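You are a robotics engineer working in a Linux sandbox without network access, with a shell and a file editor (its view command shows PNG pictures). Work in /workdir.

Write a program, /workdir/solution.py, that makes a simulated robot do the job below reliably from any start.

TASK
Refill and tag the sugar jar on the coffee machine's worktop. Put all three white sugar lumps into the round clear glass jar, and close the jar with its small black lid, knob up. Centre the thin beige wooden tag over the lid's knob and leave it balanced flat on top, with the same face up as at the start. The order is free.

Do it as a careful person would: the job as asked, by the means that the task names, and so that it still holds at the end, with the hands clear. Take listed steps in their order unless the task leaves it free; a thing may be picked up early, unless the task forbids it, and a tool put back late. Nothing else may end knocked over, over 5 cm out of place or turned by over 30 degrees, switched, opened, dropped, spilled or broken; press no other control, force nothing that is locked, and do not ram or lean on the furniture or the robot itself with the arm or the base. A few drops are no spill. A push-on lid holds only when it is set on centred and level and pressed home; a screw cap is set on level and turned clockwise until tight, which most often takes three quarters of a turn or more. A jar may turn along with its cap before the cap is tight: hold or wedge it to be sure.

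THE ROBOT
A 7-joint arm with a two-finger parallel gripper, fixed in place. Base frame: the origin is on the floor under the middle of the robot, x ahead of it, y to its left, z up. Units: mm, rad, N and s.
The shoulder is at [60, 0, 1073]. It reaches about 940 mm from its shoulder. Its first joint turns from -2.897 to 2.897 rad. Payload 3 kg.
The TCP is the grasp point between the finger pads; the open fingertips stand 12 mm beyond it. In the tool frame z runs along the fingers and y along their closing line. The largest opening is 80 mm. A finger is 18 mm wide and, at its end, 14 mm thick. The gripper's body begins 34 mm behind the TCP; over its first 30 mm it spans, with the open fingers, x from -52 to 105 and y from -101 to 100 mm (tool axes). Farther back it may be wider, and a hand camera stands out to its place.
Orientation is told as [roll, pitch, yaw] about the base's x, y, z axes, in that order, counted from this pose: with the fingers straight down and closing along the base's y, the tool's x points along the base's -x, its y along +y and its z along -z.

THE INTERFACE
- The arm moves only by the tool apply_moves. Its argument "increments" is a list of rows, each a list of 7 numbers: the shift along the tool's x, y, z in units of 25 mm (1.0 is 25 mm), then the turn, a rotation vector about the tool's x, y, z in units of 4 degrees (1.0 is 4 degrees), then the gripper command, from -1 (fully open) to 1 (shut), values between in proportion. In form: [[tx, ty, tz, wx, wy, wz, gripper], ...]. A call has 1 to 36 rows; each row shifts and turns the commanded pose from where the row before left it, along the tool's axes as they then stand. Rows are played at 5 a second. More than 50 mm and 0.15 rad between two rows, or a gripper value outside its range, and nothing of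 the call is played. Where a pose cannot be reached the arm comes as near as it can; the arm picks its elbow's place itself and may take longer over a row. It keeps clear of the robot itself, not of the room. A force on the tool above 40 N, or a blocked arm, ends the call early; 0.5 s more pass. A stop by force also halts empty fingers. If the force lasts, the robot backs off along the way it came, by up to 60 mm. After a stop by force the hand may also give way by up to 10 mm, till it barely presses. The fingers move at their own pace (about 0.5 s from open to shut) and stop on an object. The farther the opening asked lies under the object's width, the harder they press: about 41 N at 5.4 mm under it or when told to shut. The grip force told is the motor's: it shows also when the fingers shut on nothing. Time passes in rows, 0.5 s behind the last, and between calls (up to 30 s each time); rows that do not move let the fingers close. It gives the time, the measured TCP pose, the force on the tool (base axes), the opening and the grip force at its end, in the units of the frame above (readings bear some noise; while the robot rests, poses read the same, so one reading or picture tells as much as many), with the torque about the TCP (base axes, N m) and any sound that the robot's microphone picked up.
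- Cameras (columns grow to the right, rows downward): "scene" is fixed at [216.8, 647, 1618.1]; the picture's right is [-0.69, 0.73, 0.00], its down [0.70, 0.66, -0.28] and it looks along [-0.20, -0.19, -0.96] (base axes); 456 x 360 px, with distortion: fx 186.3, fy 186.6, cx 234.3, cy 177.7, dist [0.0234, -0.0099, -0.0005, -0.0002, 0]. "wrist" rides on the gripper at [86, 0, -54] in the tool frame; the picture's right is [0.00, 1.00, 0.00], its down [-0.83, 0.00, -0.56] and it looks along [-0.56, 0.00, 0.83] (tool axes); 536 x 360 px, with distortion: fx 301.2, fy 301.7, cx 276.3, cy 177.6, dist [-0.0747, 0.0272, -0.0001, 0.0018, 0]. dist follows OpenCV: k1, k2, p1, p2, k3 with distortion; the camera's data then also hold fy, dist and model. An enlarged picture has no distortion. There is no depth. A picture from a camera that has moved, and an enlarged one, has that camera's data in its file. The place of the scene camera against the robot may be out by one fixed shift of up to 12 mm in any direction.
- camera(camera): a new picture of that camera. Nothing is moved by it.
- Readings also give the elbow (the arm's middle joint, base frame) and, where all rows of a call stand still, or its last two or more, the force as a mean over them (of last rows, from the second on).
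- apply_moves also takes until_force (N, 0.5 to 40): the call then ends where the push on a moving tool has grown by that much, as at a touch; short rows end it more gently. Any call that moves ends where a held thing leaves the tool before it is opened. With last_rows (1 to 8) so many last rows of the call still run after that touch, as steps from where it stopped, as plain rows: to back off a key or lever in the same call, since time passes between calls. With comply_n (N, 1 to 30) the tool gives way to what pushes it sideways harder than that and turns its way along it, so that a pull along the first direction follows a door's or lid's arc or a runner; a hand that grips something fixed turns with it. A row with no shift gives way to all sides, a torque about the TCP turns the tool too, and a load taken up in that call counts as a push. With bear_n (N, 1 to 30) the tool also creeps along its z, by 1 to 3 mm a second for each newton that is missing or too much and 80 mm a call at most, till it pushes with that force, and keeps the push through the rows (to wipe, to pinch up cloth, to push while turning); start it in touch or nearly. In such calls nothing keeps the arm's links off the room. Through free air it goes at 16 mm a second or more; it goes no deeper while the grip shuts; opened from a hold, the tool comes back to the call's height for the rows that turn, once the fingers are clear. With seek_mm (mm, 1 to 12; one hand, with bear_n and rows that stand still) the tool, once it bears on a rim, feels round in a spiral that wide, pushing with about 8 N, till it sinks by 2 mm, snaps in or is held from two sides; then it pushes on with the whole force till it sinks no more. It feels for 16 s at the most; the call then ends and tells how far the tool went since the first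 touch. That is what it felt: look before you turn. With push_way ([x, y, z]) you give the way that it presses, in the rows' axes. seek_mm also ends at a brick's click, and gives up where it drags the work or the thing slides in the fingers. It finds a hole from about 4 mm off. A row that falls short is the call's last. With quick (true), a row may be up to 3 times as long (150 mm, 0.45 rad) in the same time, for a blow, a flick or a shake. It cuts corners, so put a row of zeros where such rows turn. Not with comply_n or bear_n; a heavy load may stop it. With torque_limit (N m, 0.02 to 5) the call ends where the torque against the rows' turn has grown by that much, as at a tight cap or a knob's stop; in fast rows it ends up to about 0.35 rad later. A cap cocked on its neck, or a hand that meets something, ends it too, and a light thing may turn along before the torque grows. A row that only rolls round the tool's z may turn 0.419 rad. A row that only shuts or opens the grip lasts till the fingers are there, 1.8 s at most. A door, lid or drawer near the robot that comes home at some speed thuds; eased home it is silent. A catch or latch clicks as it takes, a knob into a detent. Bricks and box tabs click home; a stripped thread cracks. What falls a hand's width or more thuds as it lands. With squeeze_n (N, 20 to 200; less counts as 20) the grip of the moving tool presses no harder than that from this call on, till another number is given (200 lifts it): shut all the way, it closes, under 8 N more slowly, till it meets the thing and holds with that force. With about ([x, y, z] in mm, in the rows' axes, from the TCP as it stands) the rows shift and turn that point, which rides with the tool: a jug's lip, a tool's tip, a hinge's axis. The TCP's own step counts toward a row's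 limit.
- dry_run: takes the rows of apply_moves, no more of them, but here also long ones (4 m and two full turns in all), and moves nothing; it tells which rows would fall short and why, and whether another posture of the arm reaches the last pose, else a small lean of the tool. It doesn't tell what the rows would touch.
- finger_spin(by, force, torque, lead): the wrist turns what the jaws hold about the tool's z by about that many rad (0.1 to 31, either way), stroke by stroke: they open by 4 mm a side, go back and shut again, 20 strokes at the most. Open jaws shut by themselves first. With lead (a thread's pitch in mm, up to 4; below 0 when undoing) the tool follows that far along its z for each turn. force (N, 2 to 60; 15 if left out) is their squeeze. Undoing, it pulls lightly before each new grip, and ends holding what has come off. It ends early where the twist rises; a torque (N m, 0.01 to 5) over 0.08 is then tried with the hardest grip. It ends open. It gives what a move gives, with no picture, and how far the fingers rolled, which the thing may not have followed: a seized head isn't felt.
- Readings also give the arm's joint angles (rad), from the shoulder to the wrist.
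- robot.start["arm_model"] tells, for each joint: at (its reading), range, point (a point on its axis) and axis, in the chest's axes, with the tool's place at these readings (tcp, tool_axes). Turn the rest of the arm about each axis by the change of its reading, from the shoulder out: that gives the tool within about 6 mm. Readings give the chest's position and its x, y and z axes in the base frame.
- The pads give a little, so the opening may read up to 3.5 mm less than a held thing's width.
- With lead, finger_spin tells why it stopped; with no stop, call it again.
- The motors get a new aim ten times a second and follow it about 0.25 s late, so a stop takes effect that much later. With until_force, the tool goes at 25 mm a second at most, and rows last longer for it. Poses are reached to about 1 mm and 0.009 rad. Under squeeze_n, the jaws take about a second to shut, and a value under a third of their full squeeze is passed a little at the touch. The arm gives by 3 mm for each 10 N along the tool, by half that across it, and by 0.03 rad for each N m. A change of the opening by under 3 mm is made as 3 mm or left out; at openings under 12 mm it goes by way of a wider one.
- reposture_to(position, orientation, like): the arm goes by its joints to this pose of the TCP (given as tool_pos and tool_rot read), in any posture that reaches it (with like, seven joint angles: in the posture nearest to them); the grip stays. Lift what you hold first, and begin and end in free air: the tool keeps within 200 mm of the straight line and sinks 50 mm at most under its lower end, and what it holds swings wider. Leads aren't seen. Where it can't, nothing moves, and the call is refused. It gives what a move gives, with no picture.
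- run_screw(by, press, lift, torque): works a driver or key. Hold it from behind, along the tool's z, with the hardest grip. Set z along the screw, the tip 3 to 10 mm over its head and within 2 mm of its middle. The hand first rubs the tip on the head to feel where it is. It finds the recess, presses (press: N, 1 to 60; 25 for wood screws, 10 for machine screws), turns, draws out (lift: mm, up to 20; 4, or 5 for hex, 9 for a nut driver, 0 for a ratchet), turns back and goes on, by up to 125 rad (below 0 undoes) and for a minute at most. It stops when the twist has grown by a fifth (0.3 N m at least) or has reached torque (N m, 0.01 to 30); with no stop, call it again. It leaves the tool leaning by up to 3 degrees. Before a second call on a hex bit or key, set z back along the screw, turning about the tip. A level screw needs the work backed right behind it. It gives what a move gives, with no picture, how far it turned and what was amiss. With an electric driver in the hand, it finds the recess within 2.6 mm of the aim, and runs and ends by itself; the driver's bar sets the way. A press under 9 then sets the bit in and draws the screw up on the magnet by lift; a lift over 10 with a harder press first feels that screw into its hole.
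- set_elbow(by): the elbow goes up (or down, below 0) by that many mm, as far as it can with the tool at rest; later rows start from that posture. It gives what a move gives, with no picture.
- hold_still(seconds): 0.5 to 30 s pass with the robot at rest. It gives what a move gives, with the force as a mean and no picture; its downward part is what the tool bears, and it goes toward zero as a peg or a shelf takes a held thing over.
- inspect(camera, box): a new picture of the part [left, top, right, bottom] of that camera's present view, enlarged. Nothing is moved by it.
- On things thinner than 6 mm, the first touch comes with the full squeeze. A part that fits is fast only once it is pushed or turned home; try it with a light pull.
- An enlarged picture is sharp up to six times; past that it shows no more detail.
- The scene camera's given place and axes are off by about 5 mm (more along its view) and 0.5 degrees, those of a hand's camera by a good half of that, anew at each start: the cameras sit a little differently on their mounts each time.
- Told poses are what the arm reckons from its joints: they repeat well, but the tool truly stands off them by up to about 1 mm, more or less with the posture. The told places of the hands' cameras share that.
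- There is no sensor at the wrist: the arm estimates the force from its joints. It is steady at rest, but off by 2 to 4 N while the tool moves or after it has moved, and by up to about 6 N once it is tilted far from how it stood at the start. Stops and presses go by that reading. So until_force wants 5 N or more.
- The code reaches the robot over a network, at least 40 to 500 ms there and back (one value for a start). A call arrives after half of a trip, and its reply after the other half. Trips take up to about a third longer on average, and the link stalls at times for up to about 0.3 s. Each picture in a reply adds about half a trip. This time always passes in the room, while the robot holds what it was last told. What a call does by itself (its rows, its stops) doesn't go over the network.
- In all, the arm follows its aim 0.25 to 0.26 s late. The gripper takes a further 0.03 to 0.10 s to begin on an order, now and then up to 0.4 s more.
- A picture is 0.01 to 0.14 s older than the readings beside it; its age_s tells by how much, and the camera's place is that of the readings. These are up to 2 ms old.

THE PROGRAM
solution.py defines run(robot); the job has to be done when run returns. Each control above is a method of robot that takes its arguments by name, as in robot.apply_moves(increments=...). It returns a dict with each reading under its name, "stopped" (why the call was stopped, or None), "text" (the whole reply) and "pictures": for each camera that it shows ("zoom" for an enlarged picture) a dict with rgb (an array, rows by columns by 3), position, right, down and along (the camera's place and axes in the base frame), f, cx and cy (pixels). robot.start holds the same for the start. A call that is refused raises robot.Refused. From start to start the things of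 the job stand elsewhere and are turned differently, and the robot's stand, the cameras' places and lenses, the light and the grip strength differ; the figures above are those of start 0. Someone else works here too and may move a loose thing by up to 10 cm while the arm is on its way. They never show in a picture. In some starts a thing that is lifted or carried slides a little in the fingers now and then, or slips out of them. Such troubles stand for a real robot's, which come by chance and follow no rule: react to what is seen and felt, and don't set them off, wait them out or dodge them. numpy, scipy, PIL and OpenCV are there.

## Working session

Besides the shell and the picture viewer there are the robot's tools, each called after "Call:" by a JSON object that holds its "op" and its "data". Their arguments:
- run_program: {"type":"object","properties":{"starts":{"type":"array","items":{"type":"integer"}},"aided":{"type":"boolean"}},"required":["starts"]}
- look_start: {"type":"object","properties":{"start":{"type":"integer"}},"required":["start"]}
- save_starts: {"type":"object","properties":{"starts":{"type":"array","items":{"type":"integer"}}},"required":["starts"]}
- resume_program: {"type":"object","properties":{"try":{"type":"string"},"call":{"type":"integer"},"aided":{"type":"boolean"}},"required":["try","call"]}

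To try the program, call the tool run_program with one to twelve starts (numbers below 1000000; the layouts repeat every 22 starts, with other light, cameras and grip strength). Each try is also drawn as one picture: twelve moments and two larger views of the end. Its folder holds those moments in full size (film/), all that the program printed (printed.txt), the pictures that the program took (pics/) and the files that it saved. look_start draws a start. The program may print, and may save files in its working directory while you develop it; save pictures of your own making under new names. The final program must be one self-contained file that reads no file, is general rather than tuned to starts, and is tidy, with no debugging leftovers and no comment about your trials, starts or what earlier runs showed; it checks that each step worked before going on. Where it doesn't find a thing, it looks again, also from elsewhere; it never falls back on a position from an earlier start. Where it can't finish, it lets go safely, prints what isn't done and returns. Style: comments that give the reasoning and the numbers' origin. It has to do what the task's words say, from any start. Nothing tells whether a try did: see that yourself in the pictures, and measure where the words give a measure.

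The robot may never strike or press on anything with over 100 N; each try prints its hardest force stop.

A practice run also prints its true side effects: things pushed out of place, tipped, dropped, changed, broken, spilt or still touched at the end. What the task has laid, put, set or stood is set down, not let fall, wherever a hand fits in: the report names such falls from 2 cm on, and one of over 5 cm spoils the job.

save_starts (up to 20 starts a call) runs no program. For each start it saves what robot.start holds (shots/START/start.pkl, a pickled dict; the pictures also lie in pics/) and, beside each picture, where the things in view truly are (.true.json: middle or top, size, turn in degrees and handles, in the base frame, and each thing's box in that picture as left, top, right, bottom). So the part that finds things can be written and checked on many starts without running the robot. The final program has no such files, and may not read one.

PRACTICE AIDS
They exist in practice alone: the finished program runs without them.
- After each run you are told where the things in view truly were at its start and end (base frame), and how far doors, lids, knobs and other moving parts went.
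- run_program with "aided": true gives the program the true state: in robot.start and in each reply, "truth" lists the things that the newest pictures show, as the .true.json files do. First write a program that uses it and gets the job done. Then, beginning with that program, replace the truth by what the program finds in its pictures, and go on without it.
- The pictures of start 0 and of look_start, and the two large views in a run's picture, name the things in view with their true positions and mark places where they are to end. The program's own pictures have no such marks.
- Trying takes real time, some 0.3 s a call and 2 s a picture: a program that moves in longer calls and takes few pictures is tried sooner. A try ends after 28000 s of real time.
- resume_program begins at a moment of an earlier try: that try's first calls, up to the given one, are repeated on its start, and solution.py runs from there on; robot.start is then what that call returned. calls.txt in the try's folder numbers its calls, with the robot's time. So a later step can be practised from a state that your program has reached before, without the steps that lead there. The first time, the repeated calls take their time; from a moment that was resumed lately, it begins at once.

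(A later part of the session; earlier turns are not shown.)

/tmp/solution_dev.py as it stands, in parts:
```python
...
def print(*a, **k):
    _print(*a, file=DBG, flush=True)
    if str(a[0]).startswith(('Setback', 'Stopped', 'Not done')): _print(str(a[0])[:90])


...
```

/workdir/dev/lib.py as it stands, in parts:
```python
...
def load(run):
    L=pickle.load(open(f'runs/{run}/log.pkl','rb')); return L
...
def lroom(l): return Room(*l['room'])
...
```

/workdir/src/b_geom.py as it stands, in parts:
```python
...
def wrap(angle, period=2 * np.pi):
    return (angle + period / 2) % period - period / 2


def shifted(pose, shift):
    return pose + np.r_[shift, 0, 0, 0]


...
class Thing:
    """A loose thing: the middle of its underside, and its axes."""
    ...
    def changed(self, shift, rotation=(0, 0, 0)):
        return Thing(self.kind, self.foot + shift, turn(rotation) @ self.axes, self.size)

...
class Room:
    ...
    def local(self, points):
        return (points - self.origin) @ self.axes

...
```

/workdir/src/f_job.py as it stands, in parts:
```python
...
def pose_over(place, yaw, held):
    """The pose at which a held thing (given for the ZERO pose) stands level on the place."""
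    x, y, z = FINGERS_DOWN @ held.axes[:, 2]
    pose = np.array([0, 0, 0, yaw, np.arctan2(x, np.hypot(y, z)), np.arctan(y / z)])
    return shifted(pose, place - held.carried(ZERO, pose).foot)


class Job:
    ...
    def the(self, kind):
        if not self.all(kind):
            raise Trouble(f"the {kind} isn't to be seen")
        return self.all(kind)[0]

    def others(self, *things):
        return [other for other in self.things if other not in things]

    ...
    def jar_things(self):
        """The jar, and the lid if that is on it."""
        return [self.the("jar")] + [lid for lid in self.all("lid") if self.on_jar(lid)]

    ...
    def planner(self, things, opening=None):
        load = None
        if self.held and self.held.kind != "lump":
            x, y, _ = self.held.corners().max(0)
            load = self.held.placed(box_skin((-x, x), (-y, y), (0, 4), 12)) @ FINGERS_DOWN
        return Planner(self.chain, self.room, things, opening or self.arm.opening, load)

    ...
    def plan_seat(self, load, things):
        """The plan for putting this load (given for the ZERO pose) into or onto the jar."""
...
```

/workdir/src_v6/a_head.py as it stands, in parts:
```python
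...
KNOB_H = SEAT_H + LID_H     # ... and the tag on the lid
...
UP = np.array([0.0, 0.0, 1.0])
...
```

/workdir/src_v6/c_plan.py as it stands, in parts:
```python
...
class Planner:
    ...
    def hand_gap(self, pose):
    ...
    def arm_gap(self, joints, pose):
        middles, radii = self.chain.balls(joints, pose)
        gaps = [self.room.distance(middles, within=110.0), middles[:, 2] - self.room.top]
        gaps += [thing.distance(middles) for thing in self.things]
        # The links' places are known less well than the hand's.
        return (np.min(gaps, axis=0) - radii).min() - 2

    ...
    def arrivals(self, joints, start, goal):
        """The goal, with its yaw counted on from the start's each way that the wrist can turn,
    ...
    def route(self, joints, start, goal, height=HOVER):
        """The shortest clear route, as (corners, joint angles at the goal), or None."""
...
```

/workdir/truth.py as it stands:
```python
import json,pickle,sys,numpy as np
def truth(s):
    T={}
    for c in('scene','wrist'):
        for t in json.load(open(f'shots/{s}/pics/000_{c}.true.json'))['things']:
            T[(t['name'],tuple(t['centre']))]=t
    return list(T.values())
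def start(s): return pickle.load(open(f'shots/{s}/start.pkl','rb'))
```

```bash
cd /workdir; sed -n '421,$p' src/f_job.py
```

```text
                      + [jar.distance(place) - 70 for jar in self.all("jar")]
                      + [room.distance(place)])
            if gap > 55:
                for yaw in room.facing + np.arange(-4, 4) * np.pi / 4:
                    cost = abs(u) / 300 + abs(yaw - room.facing) / 3 - min(gap, 100) / 100
                    ways.append(way_down(cost, self.arm.opening + 14,
                                         pose_over(place, yaw, self.held), room))
        return self.plan(ways, self.things, [])

    def plan_perch(self, bearing):
        """The plan for laying the tag across the coaster's edge, near this bearing from its middle.
        It comes in lengthwise and low: should it slip, it can't land on its other face."""
        coaster, ways = self.the("coaster"), []
        for yaw in bearing + np.arange(-6, 7) * 0.3:
            outward = turn(UP * yaw)[:, 0]
            pose = pose_over(coaster.foot + outward * PERCH + UP * COASTER_H, yaw, self.held)
            outside = shifted(pose, outward * 55 + UP * 22)
            if self.room.inset(outside[:3]) > 60:
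                ways.append(Way(abs(yaw - bearing), GRIPS["tag"][0], [outside, pose]))
        return self.plan(ways, self.things, [coaster], 0)

    # ---- taking and carrying

    def raise_elbow(self):
        """Move by move the elbow drifts aside, till the shoulder is at its limits. So it is set
        upright again now and then, in the free air before the worktop."""
        arm = self.arm
        if abs(arm.joints[2]) > 0.6 and self.look_round([(0, -260, 300, 0, 0)]):
            x, y, _ = arm.pose[:3] - self.chain.points[0]
            arm.reposture([np.arctan2(y, x), arm.joints[1], 0, arm.joints[3], 0, *arm.joints[5:]])

    def plan_push(self, thing):
        """The shortest shift of the jar after which the hand fits in at the thing."""
        room, parts = self.room, self.jar_things()
        jar, beside, tag = parts[0], self.others(*parts), Thing("tag", room.origin)
        taking = [way for way in grasps(thing, room) if self.fits(way, [thing, *parts])]
        away = np.arctan2(*(jar.foot - thing.foot)[1::-1])
        bearings = away + np.array(sorted(np.arange(-7, 8) * np.pi / 12, key=abs))
        for length, bearing in itertools.product((25, 44, 65), bearings):
            shift = turn(UP * bearing)[:, 0] * length
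            moved = [part.changed(shift) for part in parts]
            wall = moved[0].placed(circle(JAR_R + 5, 2))
            if (np.min([room.inset(wall), room.distance(wall),
                        *(other.distance(wall) for other in beside)]) < 0
                    or not self.plan(pushes(jar, shift, parts), self.things, parts)
                    or not self.plan(taking, beside + moved, [thing])):
                continue
            if np.linalg.norm(self.pushed + shift) < IN_PLACE:
                if any(self.settable(tag, grasps(tag, room, [lean])[0], beside + moved)
                       for lean in LEANS):
                    return shift
            elif thing.kind == "lump":      # the jar can go back before it is closed
                back = pushes(moved[0], -self.pushed - shift, moved)
                if self.plan(back, self.others(thing, *parts) + moved, moved):
                    return shift
        raise Trouble(f"the hand finds no room at the {thing.kind}")

    def slide_jar(self, shift):
        arm, parts = self.arm, self.jar_things()
        plan = self.plan(pushes(parts[0], shift, parts), self.things, parts)
        hover, start, touch, end = self.approach(plan).poses
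        self.mind_jar(self.look())
        arm.go(start)
        for pose in (touch, end):
            arm.feel(pose, 15, 3)
        arm.grip(80)        # else the jar may stay wedged and come back with the fingers
        self.things = self.others(*parts) + [part.changed(shift) for part in parts]
        for change in (start - touch, hover - start):
            arm.go(arm.pose + change)
        self.survey()
        self.pushed = self.pushed + self.the("jar").foot - parts[0].foot

    def take(self, thing, plan, stay_low=False):
        """Goes to the thing, measuring it twice on the way, and lifts it."""
        arm = self.arm
        _, squeeze, (narrowest, widest) = GRIPS[thing.kind]
        way = self.approach(plan)
        *entry, halt, grasp = way.poses
        halt = halt - grasp
        for corners in (entry[1:], []):
            view = self.look()
            if not self.on_jar(thing):
                self.mind_jar(view)
            old, thing = thing, self.confirm(thing, view)
            spin = 0 if thing.kind == "lid" else wrap(thing.yaw - old.yaw)
            grasp = grasp + np.r_[thing.foot - old.foot, spin, 0, 0]
            self.check_way([*corners, grasp + halt, grasp], [thing])
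            for pose in [*corners, grasp + halt]:
                arm.go(pose)
        if thing.kind == "tag":
            # Each mm of hold on its edge counts, so the fingertips find the worktop by touch.
            arm.go(shifted(grasp, UP * 6))
            arm.feel(shifted(grasp, -UP * 7))
            if arm.pose[2] > grasp[2]:
                raise Trouble("the fingers didn't come down beside the tag")
        elif arm.feel(grasp) and arm.pose[2] > grasp[2] + 2:
            raise Trouble(f"the fingers met something on the way to the {thing.kind}")
        held = thing.carried(arm.pose, ZERO)
        held.foot[1] = 0        # the fingers centre it as they shut
        arm.grip(0, squeeze_n=squeeze)
        if not narrowest < arm.opening < widest:
            arm.grip(way.opening)
            raise Trouble(f"the fingers didn't get the {thing.kind}")
        self.held, self.things = held, self.others(thing)
        way_back = [arm.pose + halt, *map(arm.near, entry[::-1])]
        arm.sweep(way_back[:-1] if stay_low else way_back, 15)
        self.check_hold()

    def lay(self, pose, opening):
        """Lowers the load to where it bears, at about this pose, and opens the fingers."""
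        arm = self.arm
        arm.feel(backed(pose, -10))
        if arm.pose[2] > pose[2] + 15:
            raise Trouble(f"the {self.held.kind} met something on its way down")
        self.things.append(self.held.carried(ZERO, pose))
        arm.grip(opening)
        self.held = None

    def put_down(self):
        """Sets the load on the worktop; there it comes to lie flat again."""
        arm = self.arm
        way = self.approach(self.plan_put_down())
        *entry, last = way.poses
        self.mind_jar(self.look())
        for pose in entry[1:]:
            arm.go(pose)
        self.lay(last, way.opening)
        arm.sweep([arm.near(pose) for pose in entry[::-1]], 10)

    def perch(self, tag):
        """On the worktop the pads get hold of only 2 mm of the tag's edge, so the least slide
        would drop it, perhaps onto the jar and over. It is therefore first laid across the
        coaster's edge, where the fingers can reach past it. Returns whether that was done."""
        arm = self.arm
        if raised(tag, self.room) or not self.all("coaster") or self.perchings == 5:
            return False
        bearing = np.arctan2(*(tag.foot - self.the("coaster").foot)[1::-1])
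        ways = [way._replace(cost=way.cost + 0.2 * abs(wrap(way.poses[-1][3] - bearing)))
                for way in grasps(tag, self.room, LEANS)]
        plan = self.plan(ways, self.things, [tag])
        if not plan:
            return False
        self.perchings += 1
        self.take(tag, plan, stay_low=True)
        self.approach(self.plan_perch(bearing))
        view = self.look()
        self.check_hold()
        self.measure_held(view)
        coaster = self.confirm(self.the("coaster"), self.past_load(view))
        place = coaster.foot + turn(UP * arm.pose[3]) @ [PERCH, 0, COASTER_H]
        pose = pose_over(place, arm.pose[3], self.held)
        arm.go(shifted(pose, UP * 12))
        self.lay(pose, GRIPS["tag"][0])
        self.withdraw()
        return True

    def fetch(self, kind):
        """Takes the thing of this kind that is nearest to the jar; or, if the hand finds no room
        there, the next one. If it finds room at none, the thing or the jar has to give way."""
        for _ in range(6):
            self.raise_elbow()
            self.the(kind)
            things = sorted(self.all(kind), key=self.the("jar").apart)
            if kind == "tag" and self.perch(things[0]):
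                continue
            for thing in things:
                plan = self.plan_grasp(thing, self.things)
                if plan:
                    return self.take(thing, plan)
            plan = kind != "lump" and self.plan(grasps(thing, self.room), self.things, [thing])
            if plan:
                self.take(thing, plan)
                self.put_down()
                self.survey()
            else:
                self.slide_jar(self.plan_push(things[0]))
        raise Trouble(f"the hand finds no room at the {kind}")

    def holding(self):
        return self.held is not None and self.arm.opening > GRIPS[self.held.kind][2][0]

    def check_hold(self):
        if not self.holding():
            raise Trouble(f"the {self.held.kind} has slipped out of the fingers")

    def bring(self):
        """Carries the load to its hover over the jar, wherever that is now.
        Returns the view from there."""
        self.the("jar")
        for _ in range(4):
            self.approach(self.plan_seat(self.held, self.things))
            view = self.look()
            self.check_hold()
            if self.measure_jar(view):
                return view
            self.spoilt.append(self.goal)
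            self.seek_jar()
        raise Trouble("the jar doesn't stay in its place")

    def set_on_jar(self, force):
        """Centres the load over the jar and lowers it until it bears.
        Returns by how much it then stands too high."""
        arm, height = self.arm, SEATS[self.held.kind][0]
        self.measure_held(self.bring())
        for _ in range(3):
            seat = pose_over(self.the("jar").foot + UP * height, arm.pose[3], self.held)
            self.check_way([shifted(seat, UP * 15), seat], self.jar_things())
            arm.go(shifted(seat, UP * 15))
            view = self.look()
            self.check_hold()
            self.measure_held(view)
            if self.held.kind == "tag":     # the lid would hide the rim from here
                self.check_jar(view)
            load = self.held.carried(ZERO, arm.pose)
            if load.apart(self.the("jar")) < 1.2 and load.tilt < 0.04:
                break
        else:
            raise Trouble(f"the {load.kind} doesn't keep still in the fingers")
        seat = pose_over(self.the("jar").foot + UP * height, arm.pose[3], self.held)
        if not arm.feel(shifted(seat, -UP * 8), force):
            raise Trouble(f"the {load.kind} met nothing to stand on")
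        return arm.pose[2] - seat[2]

    def let_go(self, by):
        rise = SEATS[self.held.kind][1]
        self.arm.grip(self.arm.opening + by)
        self.held = None
        self.arm.sweep([shifted(self.arm.pose, UP * 10)], 4)
        self.arm.sweep([shifted(self.arm.pose, UP * (rise - 10))], 15)

    # ---- the three steps

    def add_lump(self):
        arm = self.arm
        self.fetch("lump")
        self.bring()
        inside = np.r_[self.the("jar").foot + UP * SEATS["lump"][0], arm.pose[3:]]
        arm.go(shifted(inside, UP * 35))
        self.check_jar(self.look())
        inside[:2] = self.the("jar").foot[:2]
        if arm.feel(inside, 7, 3) and arm.pose[2] > inside[2] + 6:
            raise Trouble("the fingers met the jar's rim")
        self.check_hold()
        self.let_go(5)
        self.filled += 1

    def fill_jar(self):
        while self.all("lump"):
            self.add_lump()
            if not self.all("lump"):
                self.survey()   # none may be left on the worktop

    def put_jar_back(self):
        if np.linalg.norm(self.pushed) > IN_PLACE:
            self.slide_jar(-self.pushed)
        if np.linalg.norm(self.pushed) > IN_PLACE:
            raise Trouble("the jar didn't go back to its place")

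    def close_jar(self):
        self.fetch("lid")
        # On the rim instead of in the mouth, the plug would stand 6 mm high.
        if self.set_on_jar(10) > 3.5:
            raise Trouble("the lid doesn't sink into the jar")
        rim = self.the("jar")
        self.things.append(Thing("lid", rim.foot + UP * SEAT_H))
        self.let_go(14)
        # The plug has 3.5 mm of play in the mouth.
        if not self.measure_jar(self.look()) or self.the("lid").apart(rim) > 4:
            raise Trouble("the lid doesn't sit in the jar's mouth")
        self.closed = True

    def place_tag(self):
        if not self.closed:
            self.close_jar()
        self.fetch("tag")
        if self.set_on_jar(6) > 4:
            raise Trouble("the tag doesn't lie on the knob")
        tag = Thing("tag", self.the("jar").foot + UP * KNOB_H,
                    turn(UP * self.held.carried(ZERO, self.arm.pose).yaw))
        self.things.append(tag)
        self.let_go(14)
        tag = self.confirm(tag, self.look())
        if tag.score < SURE["tag"] or tag.apart(self.the("lid")) > 3:
            raise Trouble("the tag doesn't lie flat and centred")
        for view in self.look_round(LOOKOUTS[:1]):
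            self.confirm(tag, view)
        self.tagged = True

    # ---- setbacks

    def withdraw(self):
        """Back along the fingers, the way the hand came, till the fingertips are above the jar."""
        arm = self.arm
        rise = self.room.top + HOVER + 2 - arm.pose[2]
        if rise > 0:
            arm.feel(backed(arm.pose, rise / -axes_of(arm.pose)[2, 2]), 20, 5)

    def clear_hand(self):
        self.arm.rest()
        if not self.holding():
            self.held = None
        self.withdraw()
        if self.held:
            self.put_down()

    def persist(self, step):
        """Does the step. After a setback, it begins anew with an empty hand and a new look."""
        for attempt in range(self.TRIES):
            try:
                if attempt:
                    self.clear_hand()
                    self.survey()
                return step()
            except Trouble as trouble:
                print(f"Setback: {trouble}.")
                if self.holding() or not self.held:     # a slip is no fault of the way
                    self.spoilt.append(self.goal)
        self.clear_hand()
        self.survey()

    def work(self):
        self.find_room()
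        for step in (self.fill_jar, self.put_jar_back, self.close_jar):
            self.persist(step)
        if self.closed:
            self.persist(self.place_tag)

    def undone(self):
        return [words for words, done in (
            (f"only {self.filled} of the lumps are known to be in the jar", self.filled >= 3),
            ("the jar isn't back in its place", np.linalg.norm(self.pushed) < IN_PLACE),
            ("the jar isn't closed", self.closed),
            ("the tag isn't on the knob", self.tagged)) if not done]


def run(robot):
    job = Job(robot)
    try:
        job.work()
    except Trouble as trouble:
        print(f"Stopped: {trouble}.")
    for words in job.undone():
        print(f"Not done: {words}.")
```

```bash
cd /workdir; cat mk.sh; cat /tmp/ed.py; cat dev/aid.py; cat dev/show.sh; cat dev/sim.py; cat dev/mc.py; cat dev/lib.py
```

```text
#!/bin/bash
cd /workdir; if [ "$1" = final ]; then cat src/*.py > solution.py; else cat src/*.py dev/aid.py > solution.py; fi; python3 -m py_compile solution.py
import re
def sub(path, old, new):
    s = open(path).read(); assert s.count(old) == 1, (path, s.count(old), old[:60]); open(path, 'w').write(s.replace(old, new))


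# ======================= development logging (not part of the final program)
import pickle, time, traceback
np.set_printoptions(precision=1, suppress=True, linewidth=200)
LOG = []
KIND = {'sugar lump': 'lump', 'sugar lump jar': 'jar', 'wooden jar tag': 'tag', 'sugar jar lid': 'lid'}
STATE = {}
DBG = open('dbg.txt', 'w')
_print = print
def print(*a, **k):
    _print(*a, file=DBG, flush=True)
    if str(a[0]).startswith(('Setback', 'Stopped', 'Not done')): _print(str(a[0])[:90])


class Spy:
    def __init__(s, r): s.r = r; s.start = r.start; s.Refused = r.Refused; s.truth = None; s.n = 0
    def __getattr__(s, name):
        def call(**kw):
            out = getattr(s.r, name)(**kw); s.n += 1
            if name in ('camera', 'inspect'): s.truth = out.get('truth'); s.pic = list(out['pictures'].values())[0]
            elif out.get('stopped') or 'heard' in out['text']:
                print(f'  [{s.n}] stop:', str(out.get('stopped'))[:70], out['tool_pos'], 'w', out['gripper_width'], [l for l in out['text'].split('\n') if 'heard' in l])
            return out
        return call


def show(t, room): return f"{t.kind}{room.local(t.foot)} y{np.degrees(wrap(t.yaw - room.yaw)):.0f} t{np.degrees(t.tilt):.1f} s{t.score:.2f}"
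def true_things(T):
    T = T['things'] if isinstance(T, dict) else T
    return [(KIND[t['name']], np.array([*t['centre'][:2], t['foot_top_z'][0]]), t['yaw'], t['tilt']) for t in T or [] if t['name'] in KIND]
def err(job, t):
    c = [x for x in true_things(job.robot.truth) if x[0] == t.kind]
    if not c: return ''
    x = min(c, key=lambda x: np.linalg.norm(x[1] - t.foot))
    return f" err{t.foot - x[1]} truetilt {x[3]}"


_look = Job.look
def look(self, box=None):
    v = _look(self, box)
    import inspect as I
    who = '/'.join(f.function for f in I.stack()[1:6] if f.function not in ('wrapped', 'work', 'run', '_run'))
    LOG.append(dict(tag=who, pic=v.picture, rd={k: x for k, x in self.arm.reading.items() if k != 'pictures'}, truth=self.robot.truth, mount=self.mount,
                    room=self.room and (self.room.origin.copy(), self.room.yaw), call=self.robot.n, closed=self.closed,
                    things=[(t.kind, t.foot, t.axes, t.size) for t in self.things], held=self.held and (self.held.kind, self.held.foot, self.held.axes, self.held.size)))
    for k, p, yaw, tilt in true_things(self.robot.truth):
        old = STATE.setdefault(k, [])
        if not any(np.linalg.norm(p - o) < 2.5 for o in old):
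            if old and not (self.held and self.held.kind == k and np.linalg.norm(p - v.pose[:3]) < 60) and (k != 'lump' or len(old) >= 3):
                print(f'  TRUTH new place: {k} {self.room.local(p)} tilt {tilt} (look {len(LOG) - 1})')
            old.append(p)
        if self.held and self.held.kind == k and np.linalg.norm(p - v.pose[:3]) < 60:
            print(f'  TRUTH in hand: {k} {(p - v.pose[:3]) @ axes_of(v.pose)} tilt {tilt} w {self.arm.opening} (look {len(LOG) - 1})')
    return v
Job.look = look


def spy(name, after):
    f = getattr(Job, name)
    def wrapped(self, *a, **k):
        out = f(self, *a, **k)
        print(f'[{self.robot.n}|{len(LOG) - 1}|{self.arm.reading["time_s"]:.0f}s] {name}:', after(self, out, *a))
        return out
    setattr(Job, name, wrapped)


def posetxt(j, p): return None if p is None else f"{j.room.local(p[:3])} {np.degrees([wrap(p[3] - j.room.facing), p[4], p[5]])}"
spy('take_stock', lambda j, o, *a: '; '.join(show(t, j.room) for t in j.things))
spy('find_room', lambda j, o: f"{j.room.origin} {np.degrees(j.room.yaw):.2f} mount {j.mount[:3]} {np.degrees(j.mount[3:]).round(2).tolist()}")
spy('confirm', lambda j, o, *a: show(o, j.room) + err(j, o))
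spy('approach', lambda j, o, *a: posetxt(j, o.poses[-1]) + f' open {o.opening} q3 {j.arm.joints[2]:.2f}')
spy('take', lambda j, o, t, p: f"{t.kind} w {j.arm.opening}")
spy('measure_jar', lambda j, o, *a: f"{o} " + show(j.jar_things()[-1], j.room) + err(j, j.jar_things()[-1]))
spy('seek_jar', lambda j, o, *a: show(j.jar_things()[-1], j.room) + err(j, j.jar_things()[-1]))
spy('measure_held', lambda j, o, v: f"{j.held.foot @ FINGERS_DOWN} tilt {np.degrees(j.held.tilt):.1f} s{j.held.score:.2f}" + err(j, j.held.carried(ZERO, v.pose)))
spy('slide_jar', lambda j, o, *a: '')
_rep = Arm.reposture
def reposture(self, like):
    p = self.pose; _rep(self, like); print('reposture', np.round(like, 2).tolist(), self.joints.tolist(), self.pose - p, self.reading.get('stopped'))
Arm.reposture = reposture
spy('put_down', lambda j, o, *a: '')
_match = match_held
def match_held(lid, view):
    f = _match(lid, view); print('   match', (f.foot - lid.foot) @ axes_of(view.pose), f'{np.degrees(turn_vector(f.axes @ lid.axes.T) @ axes_of(view.pose))} {f.score:.2f}'); return f
spy('set_on_jar', lambda j, o, *a: f"{o:.1f}")
def show_truth(robot): return ''
_run = run
def run(robot):
    try: _run(Spy(robot))
    except Exception: print(traceback.format_exc()); _print('EXCEPTION')
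    finally: pickle.dump(LOG, open('log.pkl', 'wb')); print('cpu', time.process_time()); print('END', show_truth(robot))
#!/bin/bash
grep -v "   match\|^reposture\|^Setback: the arm\|confirm: coaster\|TRUTH in hand" runs/$1/dbg.txt | sed 's/coaster\[[^;]*; //; s/ t0\.0//g; s/truetilt 0//; s/the force on the tool changed by as much as was aske*/touch/; s/; the commanded pose is *//; s/  */ /g' | cut -c1-${3:-210} | sed -n "$2"
# kinematic dry run of the whole job with true places instead of pictures
exec(open('dev/lib.py').read())
class R: pass
def dry(s,move=None,verbose=False):
    room,T=world(s); r=R(); r.start=start(s); j=Job(r); j.room=room; arm=j.arm; log=[]
    if move: move(room,T)
    W=list(T); j.things=list(T)
    def jump(corners):
        tr=j.chain.follow(arm.joints,path([arm.pose,*corners],20,.15))
        if tr is None: raise Trouble('SIM joints')
        p=corners[-1]
        arm.reading=dict(arm.reading,**{'joint angles':tr[-1],'tool_pos':p[:3],'tool_rot':[-p[5],p[4],wrap(p[3])]})
    arm.sweep=lambda c,mm=0: jump(c); arm.rest=lambda: None; j.look=lambda: None
    def feel(p,force=7,mm=2):
        if force in (10,6): p=shifted(p,UP*8)
        if force==7 and j.held and j.held.kind!='lump': p=backed(p,10) if sys._getframe(1).f_code.co_name=='lay' else p
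        if force==7 and not j.held and arm.opening>50 and arm.opening<75 and sys._getframe(1).f_code.co_name=='take': p=shifted(p,UP*4)
        if force==15:
            log.append(f'PUSH {room.local(j.the("jar").foot)[:2].round()}')
        jump([arm.near(p)]); return force in (10,6)
    arm.feel=feel
    def grip(o,**k):
        arm.asked=o; arm.reading=dict(arm.reading,gripper_width=o if o else {30:15,80:15,36:17,62:47,72:47,56:47}[round(arm.opening)])
    arm.grip=grip
    j.past_load=lambda v: v; j.take_stock=lambda v: None; j.confirm=lambda t,v: (setattr(t,'score',1),t)[1]; j.mind_jar=lambda v: None; j.measure_jar=lambda v: True; j.check_jar=lambda v: None; j.measure_held=lambda v: None
    ap=j.approach
    def approach(pl):
        w=ap(pl); p=w.poses[-1]; sl=len(w.poses)>3 and w.opening!=75
        log.append(f"{'>' if j.held else {30:'L',80:'RAKE',36:'lid',62:'tag',75:'push',72:'TAG',56:'deep'}[w.opening]}{'/'*int(sl)}{np.degrees([wrap(p[3]-room.facing),p[4],p[5]]).round().astype(int).tolist()}".replace(' ','').replace(',0]',']')); return w
    def reposture(like):
        q=j.chain.follow(np.array(like),[arm.pose]); log.append('RE' if q else 'REFAIL')
        if q: arm.reading=dict(arm.reading,**{'joint angles':q[0]})
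    arm.reposture=reposture
    j.approach=approach
    pd=j.put_down
    def put_down():
        h=j.held; g=arm.grip; log.append('draw')
        def gr(o,**k): g(o)
        arm.grip=gr
        try: pd()
        finally: arm.grip=g
    j.put_down=put_down
    t0=time.time(); n=len(j.look_round(LOOKOUTS)); ok=True
    try: j.fill_jar(); j.put_jar_back(); j.close_jar(); getattr(move,'late',lambda *a:0)(room,j); j.place_tag(); log.append('end h %.0f'%room.local(arm.pose[:3])[2])
    except Trouble as e: log.append('FAIL '+str(e)); ok=False
    if verbose or not ok: print(s,n,' '.join(log),f'{time.time()-t0:.0f}s',flush=True)
    return ok,j
if __name__=='__main__':
    for s in [int(x) for x in sys.argv[1:]] or range(22): dry(s,verbose=True)
import sys; A=sys.argv[1:]; sys.argv=sys.argv[:1]; __name__='x'
exec(open('dev/sim.py').read())
def rim(t):
    if t.kind=='jar': return t.placed(circle(JAR_R,2))
    if t.kind=='lid': return t.placed(circle(LID_R,2))
    x,y,_=t.size/2; return t.placed(box_skin((-x,x),(-y,y),(2,2.1),8))
def free(room,t,T,gap):
    p=rim(t)
    return room.inset(p).min()>(gap-5) and room.distance(p).min()>gap and all(o.distance(p).min()>gap and t.distance(o.foot+UP*2)>0 for o in T)
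def scenario(s,mode,kind,rng):
    """displace one thing; lumps are gone when lid or tag are concerned"""
    if mode=='lean':
        def move(room,T): T[:]=[t for t in T if t.kind!='lump']
        def late(room,j):
            c=j.the('coaster'); j.things=j.others(j.the('tag'))
            while True:
                a=turn(UP*(room.yaw+rng.uniform(-np.pi-.5,-1.2)))[:,0]; r=rng.uniform(20,100)
                yaw=np.arctan2(a[1],a[0])+rng.normal()*0.7
                t=Thing('tag',c.foot+a*r,turn(UP*yaw)); far=((t.placed(t.corners())-c.foot)@a).max()
                if r<55: t.foot[2]+=8
                elif c.distance(rim(t)).min()<0:
                    s=8/(far-55); t=t.changed(UP*s*(far-r),np.cross(UP,a)*s)
                if room.inset(rim(t)).min()>0 and room.distance(rim(t)).min()>1: break
            j.things.append(t); move.info=f'r {r:.0f} bearing {np.degrees(wrap(np.arctan2(a[1],a[0])-room.yaw)):.0f} skew {np.degrees(wrap(yaw-np.arctan2(a[1],a[0]),np.pi)):.0f} tilt {np.degrees(t.tilt):.0f}'
        move.late=late; move.info=''; return move
    def move(room,T):
        jar=[t for t in T if t.kind=='jar'][0]
        if kind in('lid','tag'): T[:]=[t for t in T if t.kind!='lump']
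        c=[t for t in T if t.kind==kind]; t=c[rng.integers(len(c))]; T.remove(t)
        if kind=='lump' and s==6: T[:]=[t for t in T if t.kind!='lump']
        for _ in range(999):
            a=turn(UP*rng.uniform(0,7))[:,0]
            if mode=='moved': n=t.changed(a*rng.uniform(40,100)); gap=10
            else: n=Thing(kind,jar.foot+a*rng.uniform(55,150),turn(UP*rng.uniform(0,7))); gap=1
            n.foot[2]=room.top
            if free(room,n,T,gap): break
        else: n=t
        T.append(n); move.info=f'{kind} at {room.local(n.foot)[:2].round()} yaw {np.degrees(wrap(n.yaw-room.yaw,np.pi)):.0f} jar {room.local(jar.foot)[:2].round()} base {room.local(np.array([60,0,915.]))[:2].round()}'
    return move
if A:
  for case in A[2:]:
    mode,kind=case.split(':'); bad=n=0; t0=time.time()
    for k in range(int(A[1])):
        s=k%22
        if s==6 and kind=='jar': continue
        mv=scenario(s,mode,kind,np.random.default_rng(k))
        if A[0]=='direct': Job.plan_push=lambda *a: (_ for _ in ()).throw(Trouble('needs room'))
        import io,contextlib; f=io.StringIO()
        with contextlib.redirect_stdout(f): ok,j=dry(s,mv,verbose=True)
        n+=1; bad+=not ok
        if not ok or 'PUSH' in f.getvalue() or 'draw' in f.getvalue(): print('  ',k,mv.info,'|',f.getvalue().strip()[-90:],flush=True)
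    print(case,bad,'of',n,f'{time.time()-t0:.0f}s',flush=True)
import sys,time,pickle,glob; sys.path.insert(0,'dev'); sys.path.insert(0,'.')
from truth import *
exec(''.join(open(f).read() for f in sorted(glob.glob('src/*.py'))))
np.set_printoptions(precision=2,suppress=True,linewidth=200)
KIND={'sugar lump':'lump','sugar lump jar':'jar','wooden jar tag':'tag','sugar jar lid':'lid'}
def tthings(T):
    T=T['things'] if isinstance(T,dict) else T
    return [Thing(KIND[t['name']],[*t['centre'][:2],t['foot_top_z'][0]],turn(UP*np.radians(t['yaw']))) for t in T if t['name'] in KIND]
def world(s):
    T=[]
    for k in (s%22,s%22+22):
        try:
            for n in tthings(truth(k)):
                if not any(o.kind==n.kind and o.apart(n)<4 for o in T): T.append(n)
        except FileNotFoundError: pass
    lid=[t for t in T if t.kind=='lid'][0]
    room=Room(np.r_[lid.foot[:2],915]+lid.axes@[-260,0,0],lid.yaw)
    return room,T+[Thing('coaster',[*lid.foot[:2],915])]
def load(run):
    L=pickle.load(open(f'runs/{run}/log.pkl','rb')); return L
def mkview(l,mount=None): return View(l['pic'],pose_of(l['rd']),l['rd']['gripper_width'],l['mount'] if mount is None else mount)
def lroom(l): return Room(*l['room'])
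def mkview(l,mount=None): return View(l['pic'],pose_of(l['rd']),l['rd']['gripper_width'],mount)
def recal(L):
    S=[l for l in L if 'find_room' in l['tag'] and 'look_round' in l['tag']]
    V=[mkview(l) for l in S]; room=lroom(L[-1]); room.origin[2]=915
    m,room.origin[2]=calibrate(V,room); room,_=find_grille(V,room,90,np.arange(-.03,.03,.003),.5); return m,room,V
def nearest(l,t):
    c=[x for x in tthings(l['truth']) if x.kind==t.kind]; return min(c,key=lambda x:x.apart(t)) if c else None
```

```bash
cd /workdir; ls runs | tail -30; cat runs/020_start74/printed.txt | head -40; cat runs/020_start74/dbg.txt | cut -c1-220 | tail -120
```

```text
018_start53
018_start54
018_start55
018_start60
018_start61
018_start64
018_start72
019_start0
019_start11
019_start14
019_start16
019_start20
019_start4
020_start20
020_start45
020_start54
020_start66
020_start67
020_start68
020_start69
020_start70
020_start71
020_start73
020_start74
020_start75
021_start71
022_start71
023_start71
025_start71
026_start71
Setback: the tag is no longer where it was.
Setback: the hand finds no room.
Setback: the hand finds no room.
Setback: the hand finds no room.
[158|26|313s] confirm: tag[128.6 -82.2   0. ] y75 t0.0 s1.00 err[-0.1  0.2  0.5] truetilt 0
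  TRUTH new place: tag [103.3 -18.7  -0.5] tilt 0 (look 27)
Setback: the tag is no longer where it was.
[175|30|347s] take_stock: jar[-156.8   29.8    0. ] y45 t0.0 s0.00; lid[-156.8   29.8   89. ] y45 t0.0 s0.73; coaster[260.6   0.3  -0. ] y-0 t0.0 s0.79; tag[104.2 -18.    0. ] y75 t0.0 s1.00
reposture [1.36, -0.67, 0.0, 2.3, 0.0, 1.49, 0.43] [1.267, -0.646, 0.068, 2.304, 0.045, 1.482, 0.539] [-0.3 -0.1  0.4 -0.   0.   0. ] None
[181|31|362s] approach: [ 96.9 -45.1  15. ] [-15.1   0.    0. ] open 72 q3 -0.07
[183|32|363s] confirm: tag[104.  -18.2   0. ] y75 t0.0 s1.00 err[ 0.8 -0.2  0.5] truetilt 0
[193|33|380s] confirm: tag[103.8 -17.9  -0. ] y75 t0.0 s1.00 err[0.9 0.2 0.5] truetilt 0
  [200] stop: stopped in row 7: the force on the tool changed by as much as was aske [354.6, 430.9, 927.5] w 72.1 []
[202|33|397s] take: tag w 47.0
[203|33|400s] approach: [  -0.  -147.7   12. ] [ 0. -0.  0.] open 61.0 q3 0.11
  TRUTH in hand: tag [-27.3   0.   13.1] tilt 0 w 47.0 (look 34)
  [210] stop: stopped in row 18: the force on the tool changed by as much as was ask [214.0, 425.7, 927.6] w 47.0 []
[212|34|419s] put_down: 
  TRUTH new place: tag [   0.1 -120.5   -0.5] tilt 0 (look 35)
[221|37|432s] take_stock: jar[-156.8   29.7    0. ] y45 t0.0 s0.00; lid[-156.8   29.7   89. ] y45 t0.0 s0.73; coaster[260.2   0.2  -0. ] y0 t0.0 s0.76; tag[   0.5 -120.1    0. ] y90 t0.0 s1.00
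[223|37|442s] approach: [   0.5 -120.1   15. ] [-0.3  0.   0. ] open 62 q3 0.13
[225|38|444s] confirm: tag[   0.5 -120.3    0. ] y90 t0.0 s1.00 err[ 0.5 -0.2  0.5] truetilt 0
[231|39|453s] confirm: tag[   0.4 -119.9   -0. ] y90 t0.0 s1.00 err[0.6 0.2 0.5] truetilt 0
  [240] stop: stopped in row 7: the force on the tool changed by as much as was aske [233.9, 446.2, 927.4] w 61.1 []
[242|39|469s] take: tag w 47.0
[243|39|474s] approach: [216.8 -20.   19.9] [114.9  -0.    0.1] open 62 q3 0.01
  TRUTH in hand: tag [ 0.1  0.2 12.8] tilt 0 w 47.0 (look 40)
   match [-0.   0.  -0.6] [0. 0. 0.] 0.62
[245|40|475s] measure_held: [ 0.9  0.  11.3] tilt 0.1 s0.00 err[ 0.8 -0.1  1.5] truetilt 0
[245|40|475s] confirm: coaster[261.    0.6  -0. ] y0 t0.0 s0.84
  [250] stop: stopped in row 9: the force on the tool changed by as much as was aske [457.8, 363.0, 935.6] w 47.0 []
[254|40|494s] approach: [205.6 -24.9  15. ] [114.7   0.    0. ] open 56 q3 0.01
  TRUTH new place: tag [217.2 -19.3   7.5] tilt 0 (look 41)
[256|41|495s] confirm: tag[217.2 -19.1   8. ] y-155 t0.0 s1.00 err[0.2 0.2 0.5] truetilt 0
[262|42|505s] confirm: tag[216.4 -19.4   8. ] y-155 t0.0 s0.76 err[-0.6  0.5  0.5] truetilt 0
  [271] stop: stopped in row 7: the force on the tool changed by as much as was aske [443.8, 367.9, 927.9] w 56.3 []
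[273|42|522s] take: tag w 47.1
Setback: the hand finds no room.
[276|42|530s] approach: [  -0.  -105.7    4.4] [ 0.  -0.   0.2] open 61.1 q3 0.40
  TRUTH in hand: tag [16.5  0.1  4.5] tilt 0 w 47.1 (look 43)
  [283] stop: stopped in row 15: the force on the tool changed by as much as was ask [243.3, 455.7, 927.5] w 47.0 []
[285|43|550s] put_down: 
[294|46|562s] take_stock: jar[-156.8   29.5    0. ] y45 t0.0 s0.00; lid[-156.8   29.5   89. ] y45 t0.0 s0.71; coaster[260.5   0.7  -0. ] y0 t0.0 s0.82; tag[  -0.1 -121.6    0. ] y90 t0.0 s1.00
reposture [1.36, -0.68, 0.0, 2.3, 0.0, 1.51, 0.38] [1.262, -0.637, 0.072, 2.299, 0.042, 1.489, 0.532] [ 0.1  0.3 -0.4 -0.   0.   0. ] None
[300|47|578s] approach: [  -0.1 -121.6   15. ] [0.2 0.  0. ] open 62 q3 0.03
[302|48|579s] confirm: tag[  -0.  -121.4    0. ] y90 t0.0 s1.00 err[ 0.3 -0.5  0.5] truetilt 0
[308|49|588s] confirm: tag[  -0.6 -121.5   -0. ] y90 t0.0 s1.00 err[-0.2 -0.2  0.5] truetilt 0
  [317] stop: stopped in row 7: the force on the tool changed by as much as was aske [231.6, 444.9, 927.7] w 61.0 []
[319|49|604s] take: tag w 47.0
[320|49|611s] approach: [236.7 -39.7  20.2] [149.5   0.1  -0. ] open 62 q3 -0.23
  TRUTH in hand: tag [-0.3 -0.6 12.2] tilt 0 w 47.0 (look 50)
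   match [ 0.2  0.  -0.7] [0. 0. 0.] 0.62
[322|50|612s] measure_held: [ 0.1 -0.  11.5] tilt 0.1 s0.00 err[ 0.5 -0.4  0.7] truetilt 0
[322|50|612s] confirm: coaster[260.6   0.7  -0. ] y-0 t0.0 s0.71
  [327] stop: stopped in row 9: the force on the tool changed by as much as was aske [457.1, 334.4, 935.6] w 47.0 []
[331|50|632s] approach: [229.2 -51.6  15. ] [148.8   0.    0. ] open 56 q3 -0.20
  TRUTH new place: tag [237.  -40.6   7.5] tilt 0 (look 51)
[333|51|633s] confirm: tag[236.6 -40.5   8. ] y-121 t0.0 s1.00 err[-0.3  0.3  0.5] truetilt 0
[339|52|642s] confirm: tag[235.9 -41.4   8. ] y-121 t0.0 s0.76 err[-1.3  0.1  0.5] truetilt 0
  [348] stop: stopped in row 7: the force on the tool changed by as much as was aske [441.9, 330.8, 927.5] w 55.0 []
[350|52|659s] take: tag w 47.0
Setback: the hand finds no room.
[353|52|668s] approach: [  -0.  -105.8    4. ] [ 0. -0.  0.] open 61.0 q3 0.33
  TRUTH in hand: tag [15.6  0.2  4.2] tilt 0 w 47.0 (look 53)
  [360] stop: stopped in row 13: the force on the tool changed by as much as was ask [242.8, 455.4, 927.6] w 47.0 []
[362|53|688s] put_down: 
[371|56|700s] take_stock: jar[-156.8   29.7    0. ] y45 t0.0 s0.00; lid[-156.8   29.7   89. ] y45 t0.0 s0.73; coaster[260.3   0.5  -0. ] y0 t0.0 s0.85; tag[  -0.1 -122.1    0. ] y90 t0.0 s1.00
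reposture [1.36, -0.67, 0.0, 2.3, 0.0, 1.5, 0.41] [1.271, -0.644, 0.063, 2.304, 0.04, 1.484, 0.534] [ 0.1 -0.1  0.  -0.  -0.   0. ] None
[377|57|715s] approach: [  -0.1 -122.1   15. ] [-0.4  0.   0. ] open 62 q3 0.02
[379|58|716s] confirm: tag[  -0.2 -122.1    0. ] y90 t0.0 s1.00 err[0.7 0.1 0.5] truetilt 0
[383|59|724s] confirm: tag[  -0.2 -121.6   -0. ] y90 t0.0 s1.00 err[1.  0.5 0.5] truetilt 0
  [390] stop: stopped in row 7: the force on the tool changed by as much as was aske [232.2, 444.2, 927.4] w 61.0 []
[392|59|738s] take: tag w 47.0
[393|59|744s] approach: [217.8 -19.5  19.9] [115.2  -0.   -0. ] open 62 q3 -0.09
  TRUTH in hand: tag [ 0.5 -0.1 12.5] tilt 0 w 47.0 (look 60)
   match [ 1.  -0.  -0.5] [0. 0. 0.] 0.63
[395|60|745s] measure_held: [ 1.  -0.  11.4] tilt 0.0 s0.00 err[ 0.5 -0.3  1.1] truetilt 0
[395|60|745s] confirm: coaster[260.6   0.8  -0. ] y0 t0.0 s0.90
  [400] stop: stopped in row 9: the force on the tool changed by as much as was aske [457.4, 363.0, 935.7] w 47.0 []
[404|60|765s] approach: [205.5 -25.4  15. ] [115.6   0.    0. ] open 56 q3 -0.09
[406|61|766s] confirm: tag[217.1 -19.7   8. ] y-155 t0.0 s1.00 err[-0.3 -0.2  0.5] truetilt 0
[412|62|776s] confirm: tag[216.1 -19.8   8. ] y-154 t0.0 s0.76 err[-1.1  0.4  0.5] truetilt 0
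  [421] stop: stopped in row 7: the force on the tool changed by as much as was aske [443.2, 368.3, 927.6] w 55.8 []
[423|62|794s] take: tag w 47.1
Setback: the hand finds no room.
[426|62|802s] approach: [   0.  -105.4    4.1] [ 0.   0.1 -0. ] open 61.1 q3 0.31
  TRUTH in hand: tag [16.2  0.1  5.3] tilt 0 w 47.1 (look 63)
  [433] stop: stopped in row 14: the force on the tool changed by as much as was ask [243.7, 455.8, 927.5] w 47.1 []
[435|63|821s] put_down: 
[444|66|834s] take_stock: jar[-156.7   29.8    0. ] y45 t0.0 s0.00; lid[-156.7   29.8   89. ] y45 t0.0 s0.75; coaster[260.2   0.4  -0. ] y0 t0.0 s0.74; tag[  -0.  -120.9    0. ] y89 t0.0 s1.00
reposture [1.36, -0.67, 0.0, 2.3, 0.0, 1.5, 0.42] [1.271, -0.644, 0.065, 2.302, 0.038, 1.485, 0.536] [ 0.2  0.  -0.1 -0.   0.   0. ] None
[450|67|849s] approach: [  -0.  -120.9   15. ] [-0.8  0.   0. ] open 62 q3 0.02
[452|68|850s] confirm: tag[  -0.2 -120.9    0. ] y89 t0.0 s1.00 err[ 0.6 -0.1  0.5] truetilt 0
[458|69|860s] confirm: tag[  -0.2 -120.7   -0. ] y89 t0.0 s1.00 err[0.6 0.  0.5] truetilt 0
  [467] stop: stopped in row 7: the force on the tool changed by as much as was aske [232.2, 444.8, 927.4] w 61.1 []
[469|69|876s] take: tag w 47.0
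[470|69|884s] approach: [263.3 -46.1  19.9] [-176.3   -0.    -0. ] open 62 q3 -0.37
  TRUTH in hand: tag [-0.7 -0.3 12.3] tilt 0 w 47.0 (look 70)
   match [ 0.1 -0.   0. ] [-0.   0.4  0. ] 0.57
[472|70|885s] measure_held: [-0.4 -0.  11.9] tilt 0.4 s0.00 err[0.4 0.  0.4] truetilt 0
[472|70|885s] confirm: coaster[260.    1.1  -0. ] y-0 t0.0 s0.78
  [477] stop: stopped in row 9: the force on the tool changed by as much as was aske [472.0, 312.2, 935.5] w 47.0 []
[481|70|906s] approach: [263.4 -58.6  16.2] [-176.9   -8.6    0. ] open 56 q3 -0.31
  TRUTH new place: tag [262.4 -46.2   7.5] tilt 0 (look 71)
[483|71|907s] confirm: tag[263.2 -47.2   8. ] y-87 t0.0 s0.76 err[-0.2 -1.2  0.5] truetilt 0
[489|72|917s] confirm: tag[262.8 -48.5   8. ] y-87 t0.0 s0.74 err[-1.3 -1.9  0.5] truetilt 0
  [496] stop: stopped in row 7: the force on the tool changed by as much as was aske [461.2, 300.0, 928.7] w 55.0 []
[498|72|932s] take: tag w 47.3
[500|72|946s] approach: [-147.4   39.1  130.2] [-45.   -8.9   0.1] open 62 q3 0.58
  TRUTH in hand: tag [17.3 -0.7  3.1] tilt 0 w 47.3 (look 73)
[502|73|947s] measure_jar: True lid[-156.9   29.4   89. ] y45 t0.0 s0.88 err[0.  0.  0.5] truetilt 0
   match [ 2.4 -0.  -0.4] [ 0.  -0.4  0. ] 0.67
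[502|73|947s] measure_held: [16.2 -0.   2.7] tilt 8.5 s0.00 err[1.  0.7 0.5] truetilt 0
  TRUTH in hand: tag [17.2 -0.5  3.3] tilt 1 w 47.3 (look 74)
   match [ 0.3  0.  -0.1] [-0.   0.4 -0. ] 0.66
[508|74|953s] measure_held: [16.5 -0.   2.6] tilt 8.9 s0.00 err[0.6 0.5 0.8] truetilt 1
[508|74|953s] measure_jar: True lid[-156.8   29.3   89. ] y45 t0.0 s0.97 err[ 0.1 -0.1  0.5] truetilt 0
  [509] stop: stopped in row 11: the force on the tool changed by as much as was ask [244.0, 661.8, 1045.9] w 47.3 []
[509|74|956s] set_on_jar: 0.3
  TRUTH new place: tag [-156.9   29.4  124.5] tilt 0 (look 75)
[514|75|962s] confirm: tag[-156.4   29.2  125. ] y46 t0.0 s0.99 err[ 0.2 -0.5  0.5] truetilt 0
[517|76|968s] confirm: tag[-156.4   28.7  125. ] y45 t0.0 s0.99 err[-0.1 -0.8  0.5] truetilt 0
cpu 95.267022987
END 
```

```bash
cd /workdir; cat > dev/t74.py <<'E'
exec(open('dev/lib.py').read())
L=load('020_start74')
class R: pass
r=R(); r.start=start(8)
for k in (42,43):
    l=L[k]; j=Job(r); j.room=lroom(l); j.arm.reading=l['rd']
    j.things=[Thing(*t) for t in L[43]['things']]
    held=Thing(*L[43]['held']); print(k,held.foot,j.arm.joints)
    for dz in (-5,-3,0,2,5,8):
      for h in (None,held):
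        ld=held.changed(UP*dz); j.held=h and ld
        p=j.plan_seat(ld,j.things)
        print(dz,'held' if h else 'empty',p and (j.room.local(p[1].poses[-1][:3]),np.degrees(wrap(p[1].poses[-1][3]-j.room.facing))))
j.held=held
room=j.room; jar=j.the('jar'); place=jar.foot+UP*KNOB_H
for yaw in room.facing+np.arange(-8,8)*np.pi/8:
    pose=pose_over(place,yaw,held); P=j.planner(j.others(*j.jar_things()),62); F=j.planner(j.things,62)
    hv=shifted(pose,UP*27)
    print(round(np.degrees(yaw-room.facing)),'hand %.1f hover %.1f far %.1f'%(P.hand_gap(pose),P.hand_gap(hv),F.hand_gap(hv)),[ '%.1f'%P.arm_gap(a,pose) for _,a in P.arrivals(j.arm.joints,j.arm.pose,pose)],[ '%.1f'%P.arm_gap(a,hv) for _,a in P.arrivals(j.arm.joints,j.arm.pose,hv)], bool(F.route(j.arm.joints,j.arm.pose,hv)))
E
python3 dev/t74.py
```

```text
42 [-14.27   0.    -4.42] [ 0.74  0.1   0.02  2.25 -0.01  0.79 -2.01]
-5 empty None
-5 held None
-3 empty None
-3 held None
0 empty None
0 held None
2 empty None
2 held None
5 empty None
5 held None
8 empty None
8 held None
43 [-14.27   0.    -4.42] [ 0.77 -0.17  0.4   2.27  0.07  1.03  0.35]
-5 empty None
-5 held None
-3 empty None
-3 held None
0 empty None
0 held None
2 empty None
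2 held None
5 empty None
5 held None
8 empty None
8 held None
-180 hand -15.5 hover -10.9 far -10.9 ['12.8'] ['28.0'] False
-158 hand -19.1 hover -19.0 far -19.0 ['9.6'] ['28.0'] False
-135 hand -11.1 hover -11.0 far -11.0 ['5.9'] ['28.0'] False
-112 hand 12.3 hover 12.3 far 12.3 [] [] False
-90 hand 23.5 hover 23.5 far 23.5 [] [] False
-68 hand 22.5 hover 22.5 far 22.5 ['1.7'] ['24.6'] True
-45 hand 4.1 hover 4.4 far 4.4 ['2.1'] ['24.9'] True
-22 hand -19.5 hover -19.5 far -19.5 ['4.0'] ['24.4'] False
0 hand -11.0 hover -11.1 far -11.1 ['7.0'] ['24.0'] False
22 hand -8.6 hover -8.6 far -8.6 ['10.3'] ['24.6'] False
45 hand 8.8 hover 8.8 far 8.8 ['13.4'] ['26.1'] False
68 hand -0.6 hover -0.7 far -0.7 ['15.8'] ['28.0'] False
90 hand -2.0 hover -2.0 far -2.0 ['17.3'] ['28.0'] False
112 hand -0.8 hover -0.8 far -0.8 ['17.7'] ['28.0'] False
135 hand 14.1 hover 14.1 far 14.1 ['17.0'] ['28.0'] False
158 hand 1.9 hover 1.9 far 1.9 ['15.4'] ['28.0'] False
```

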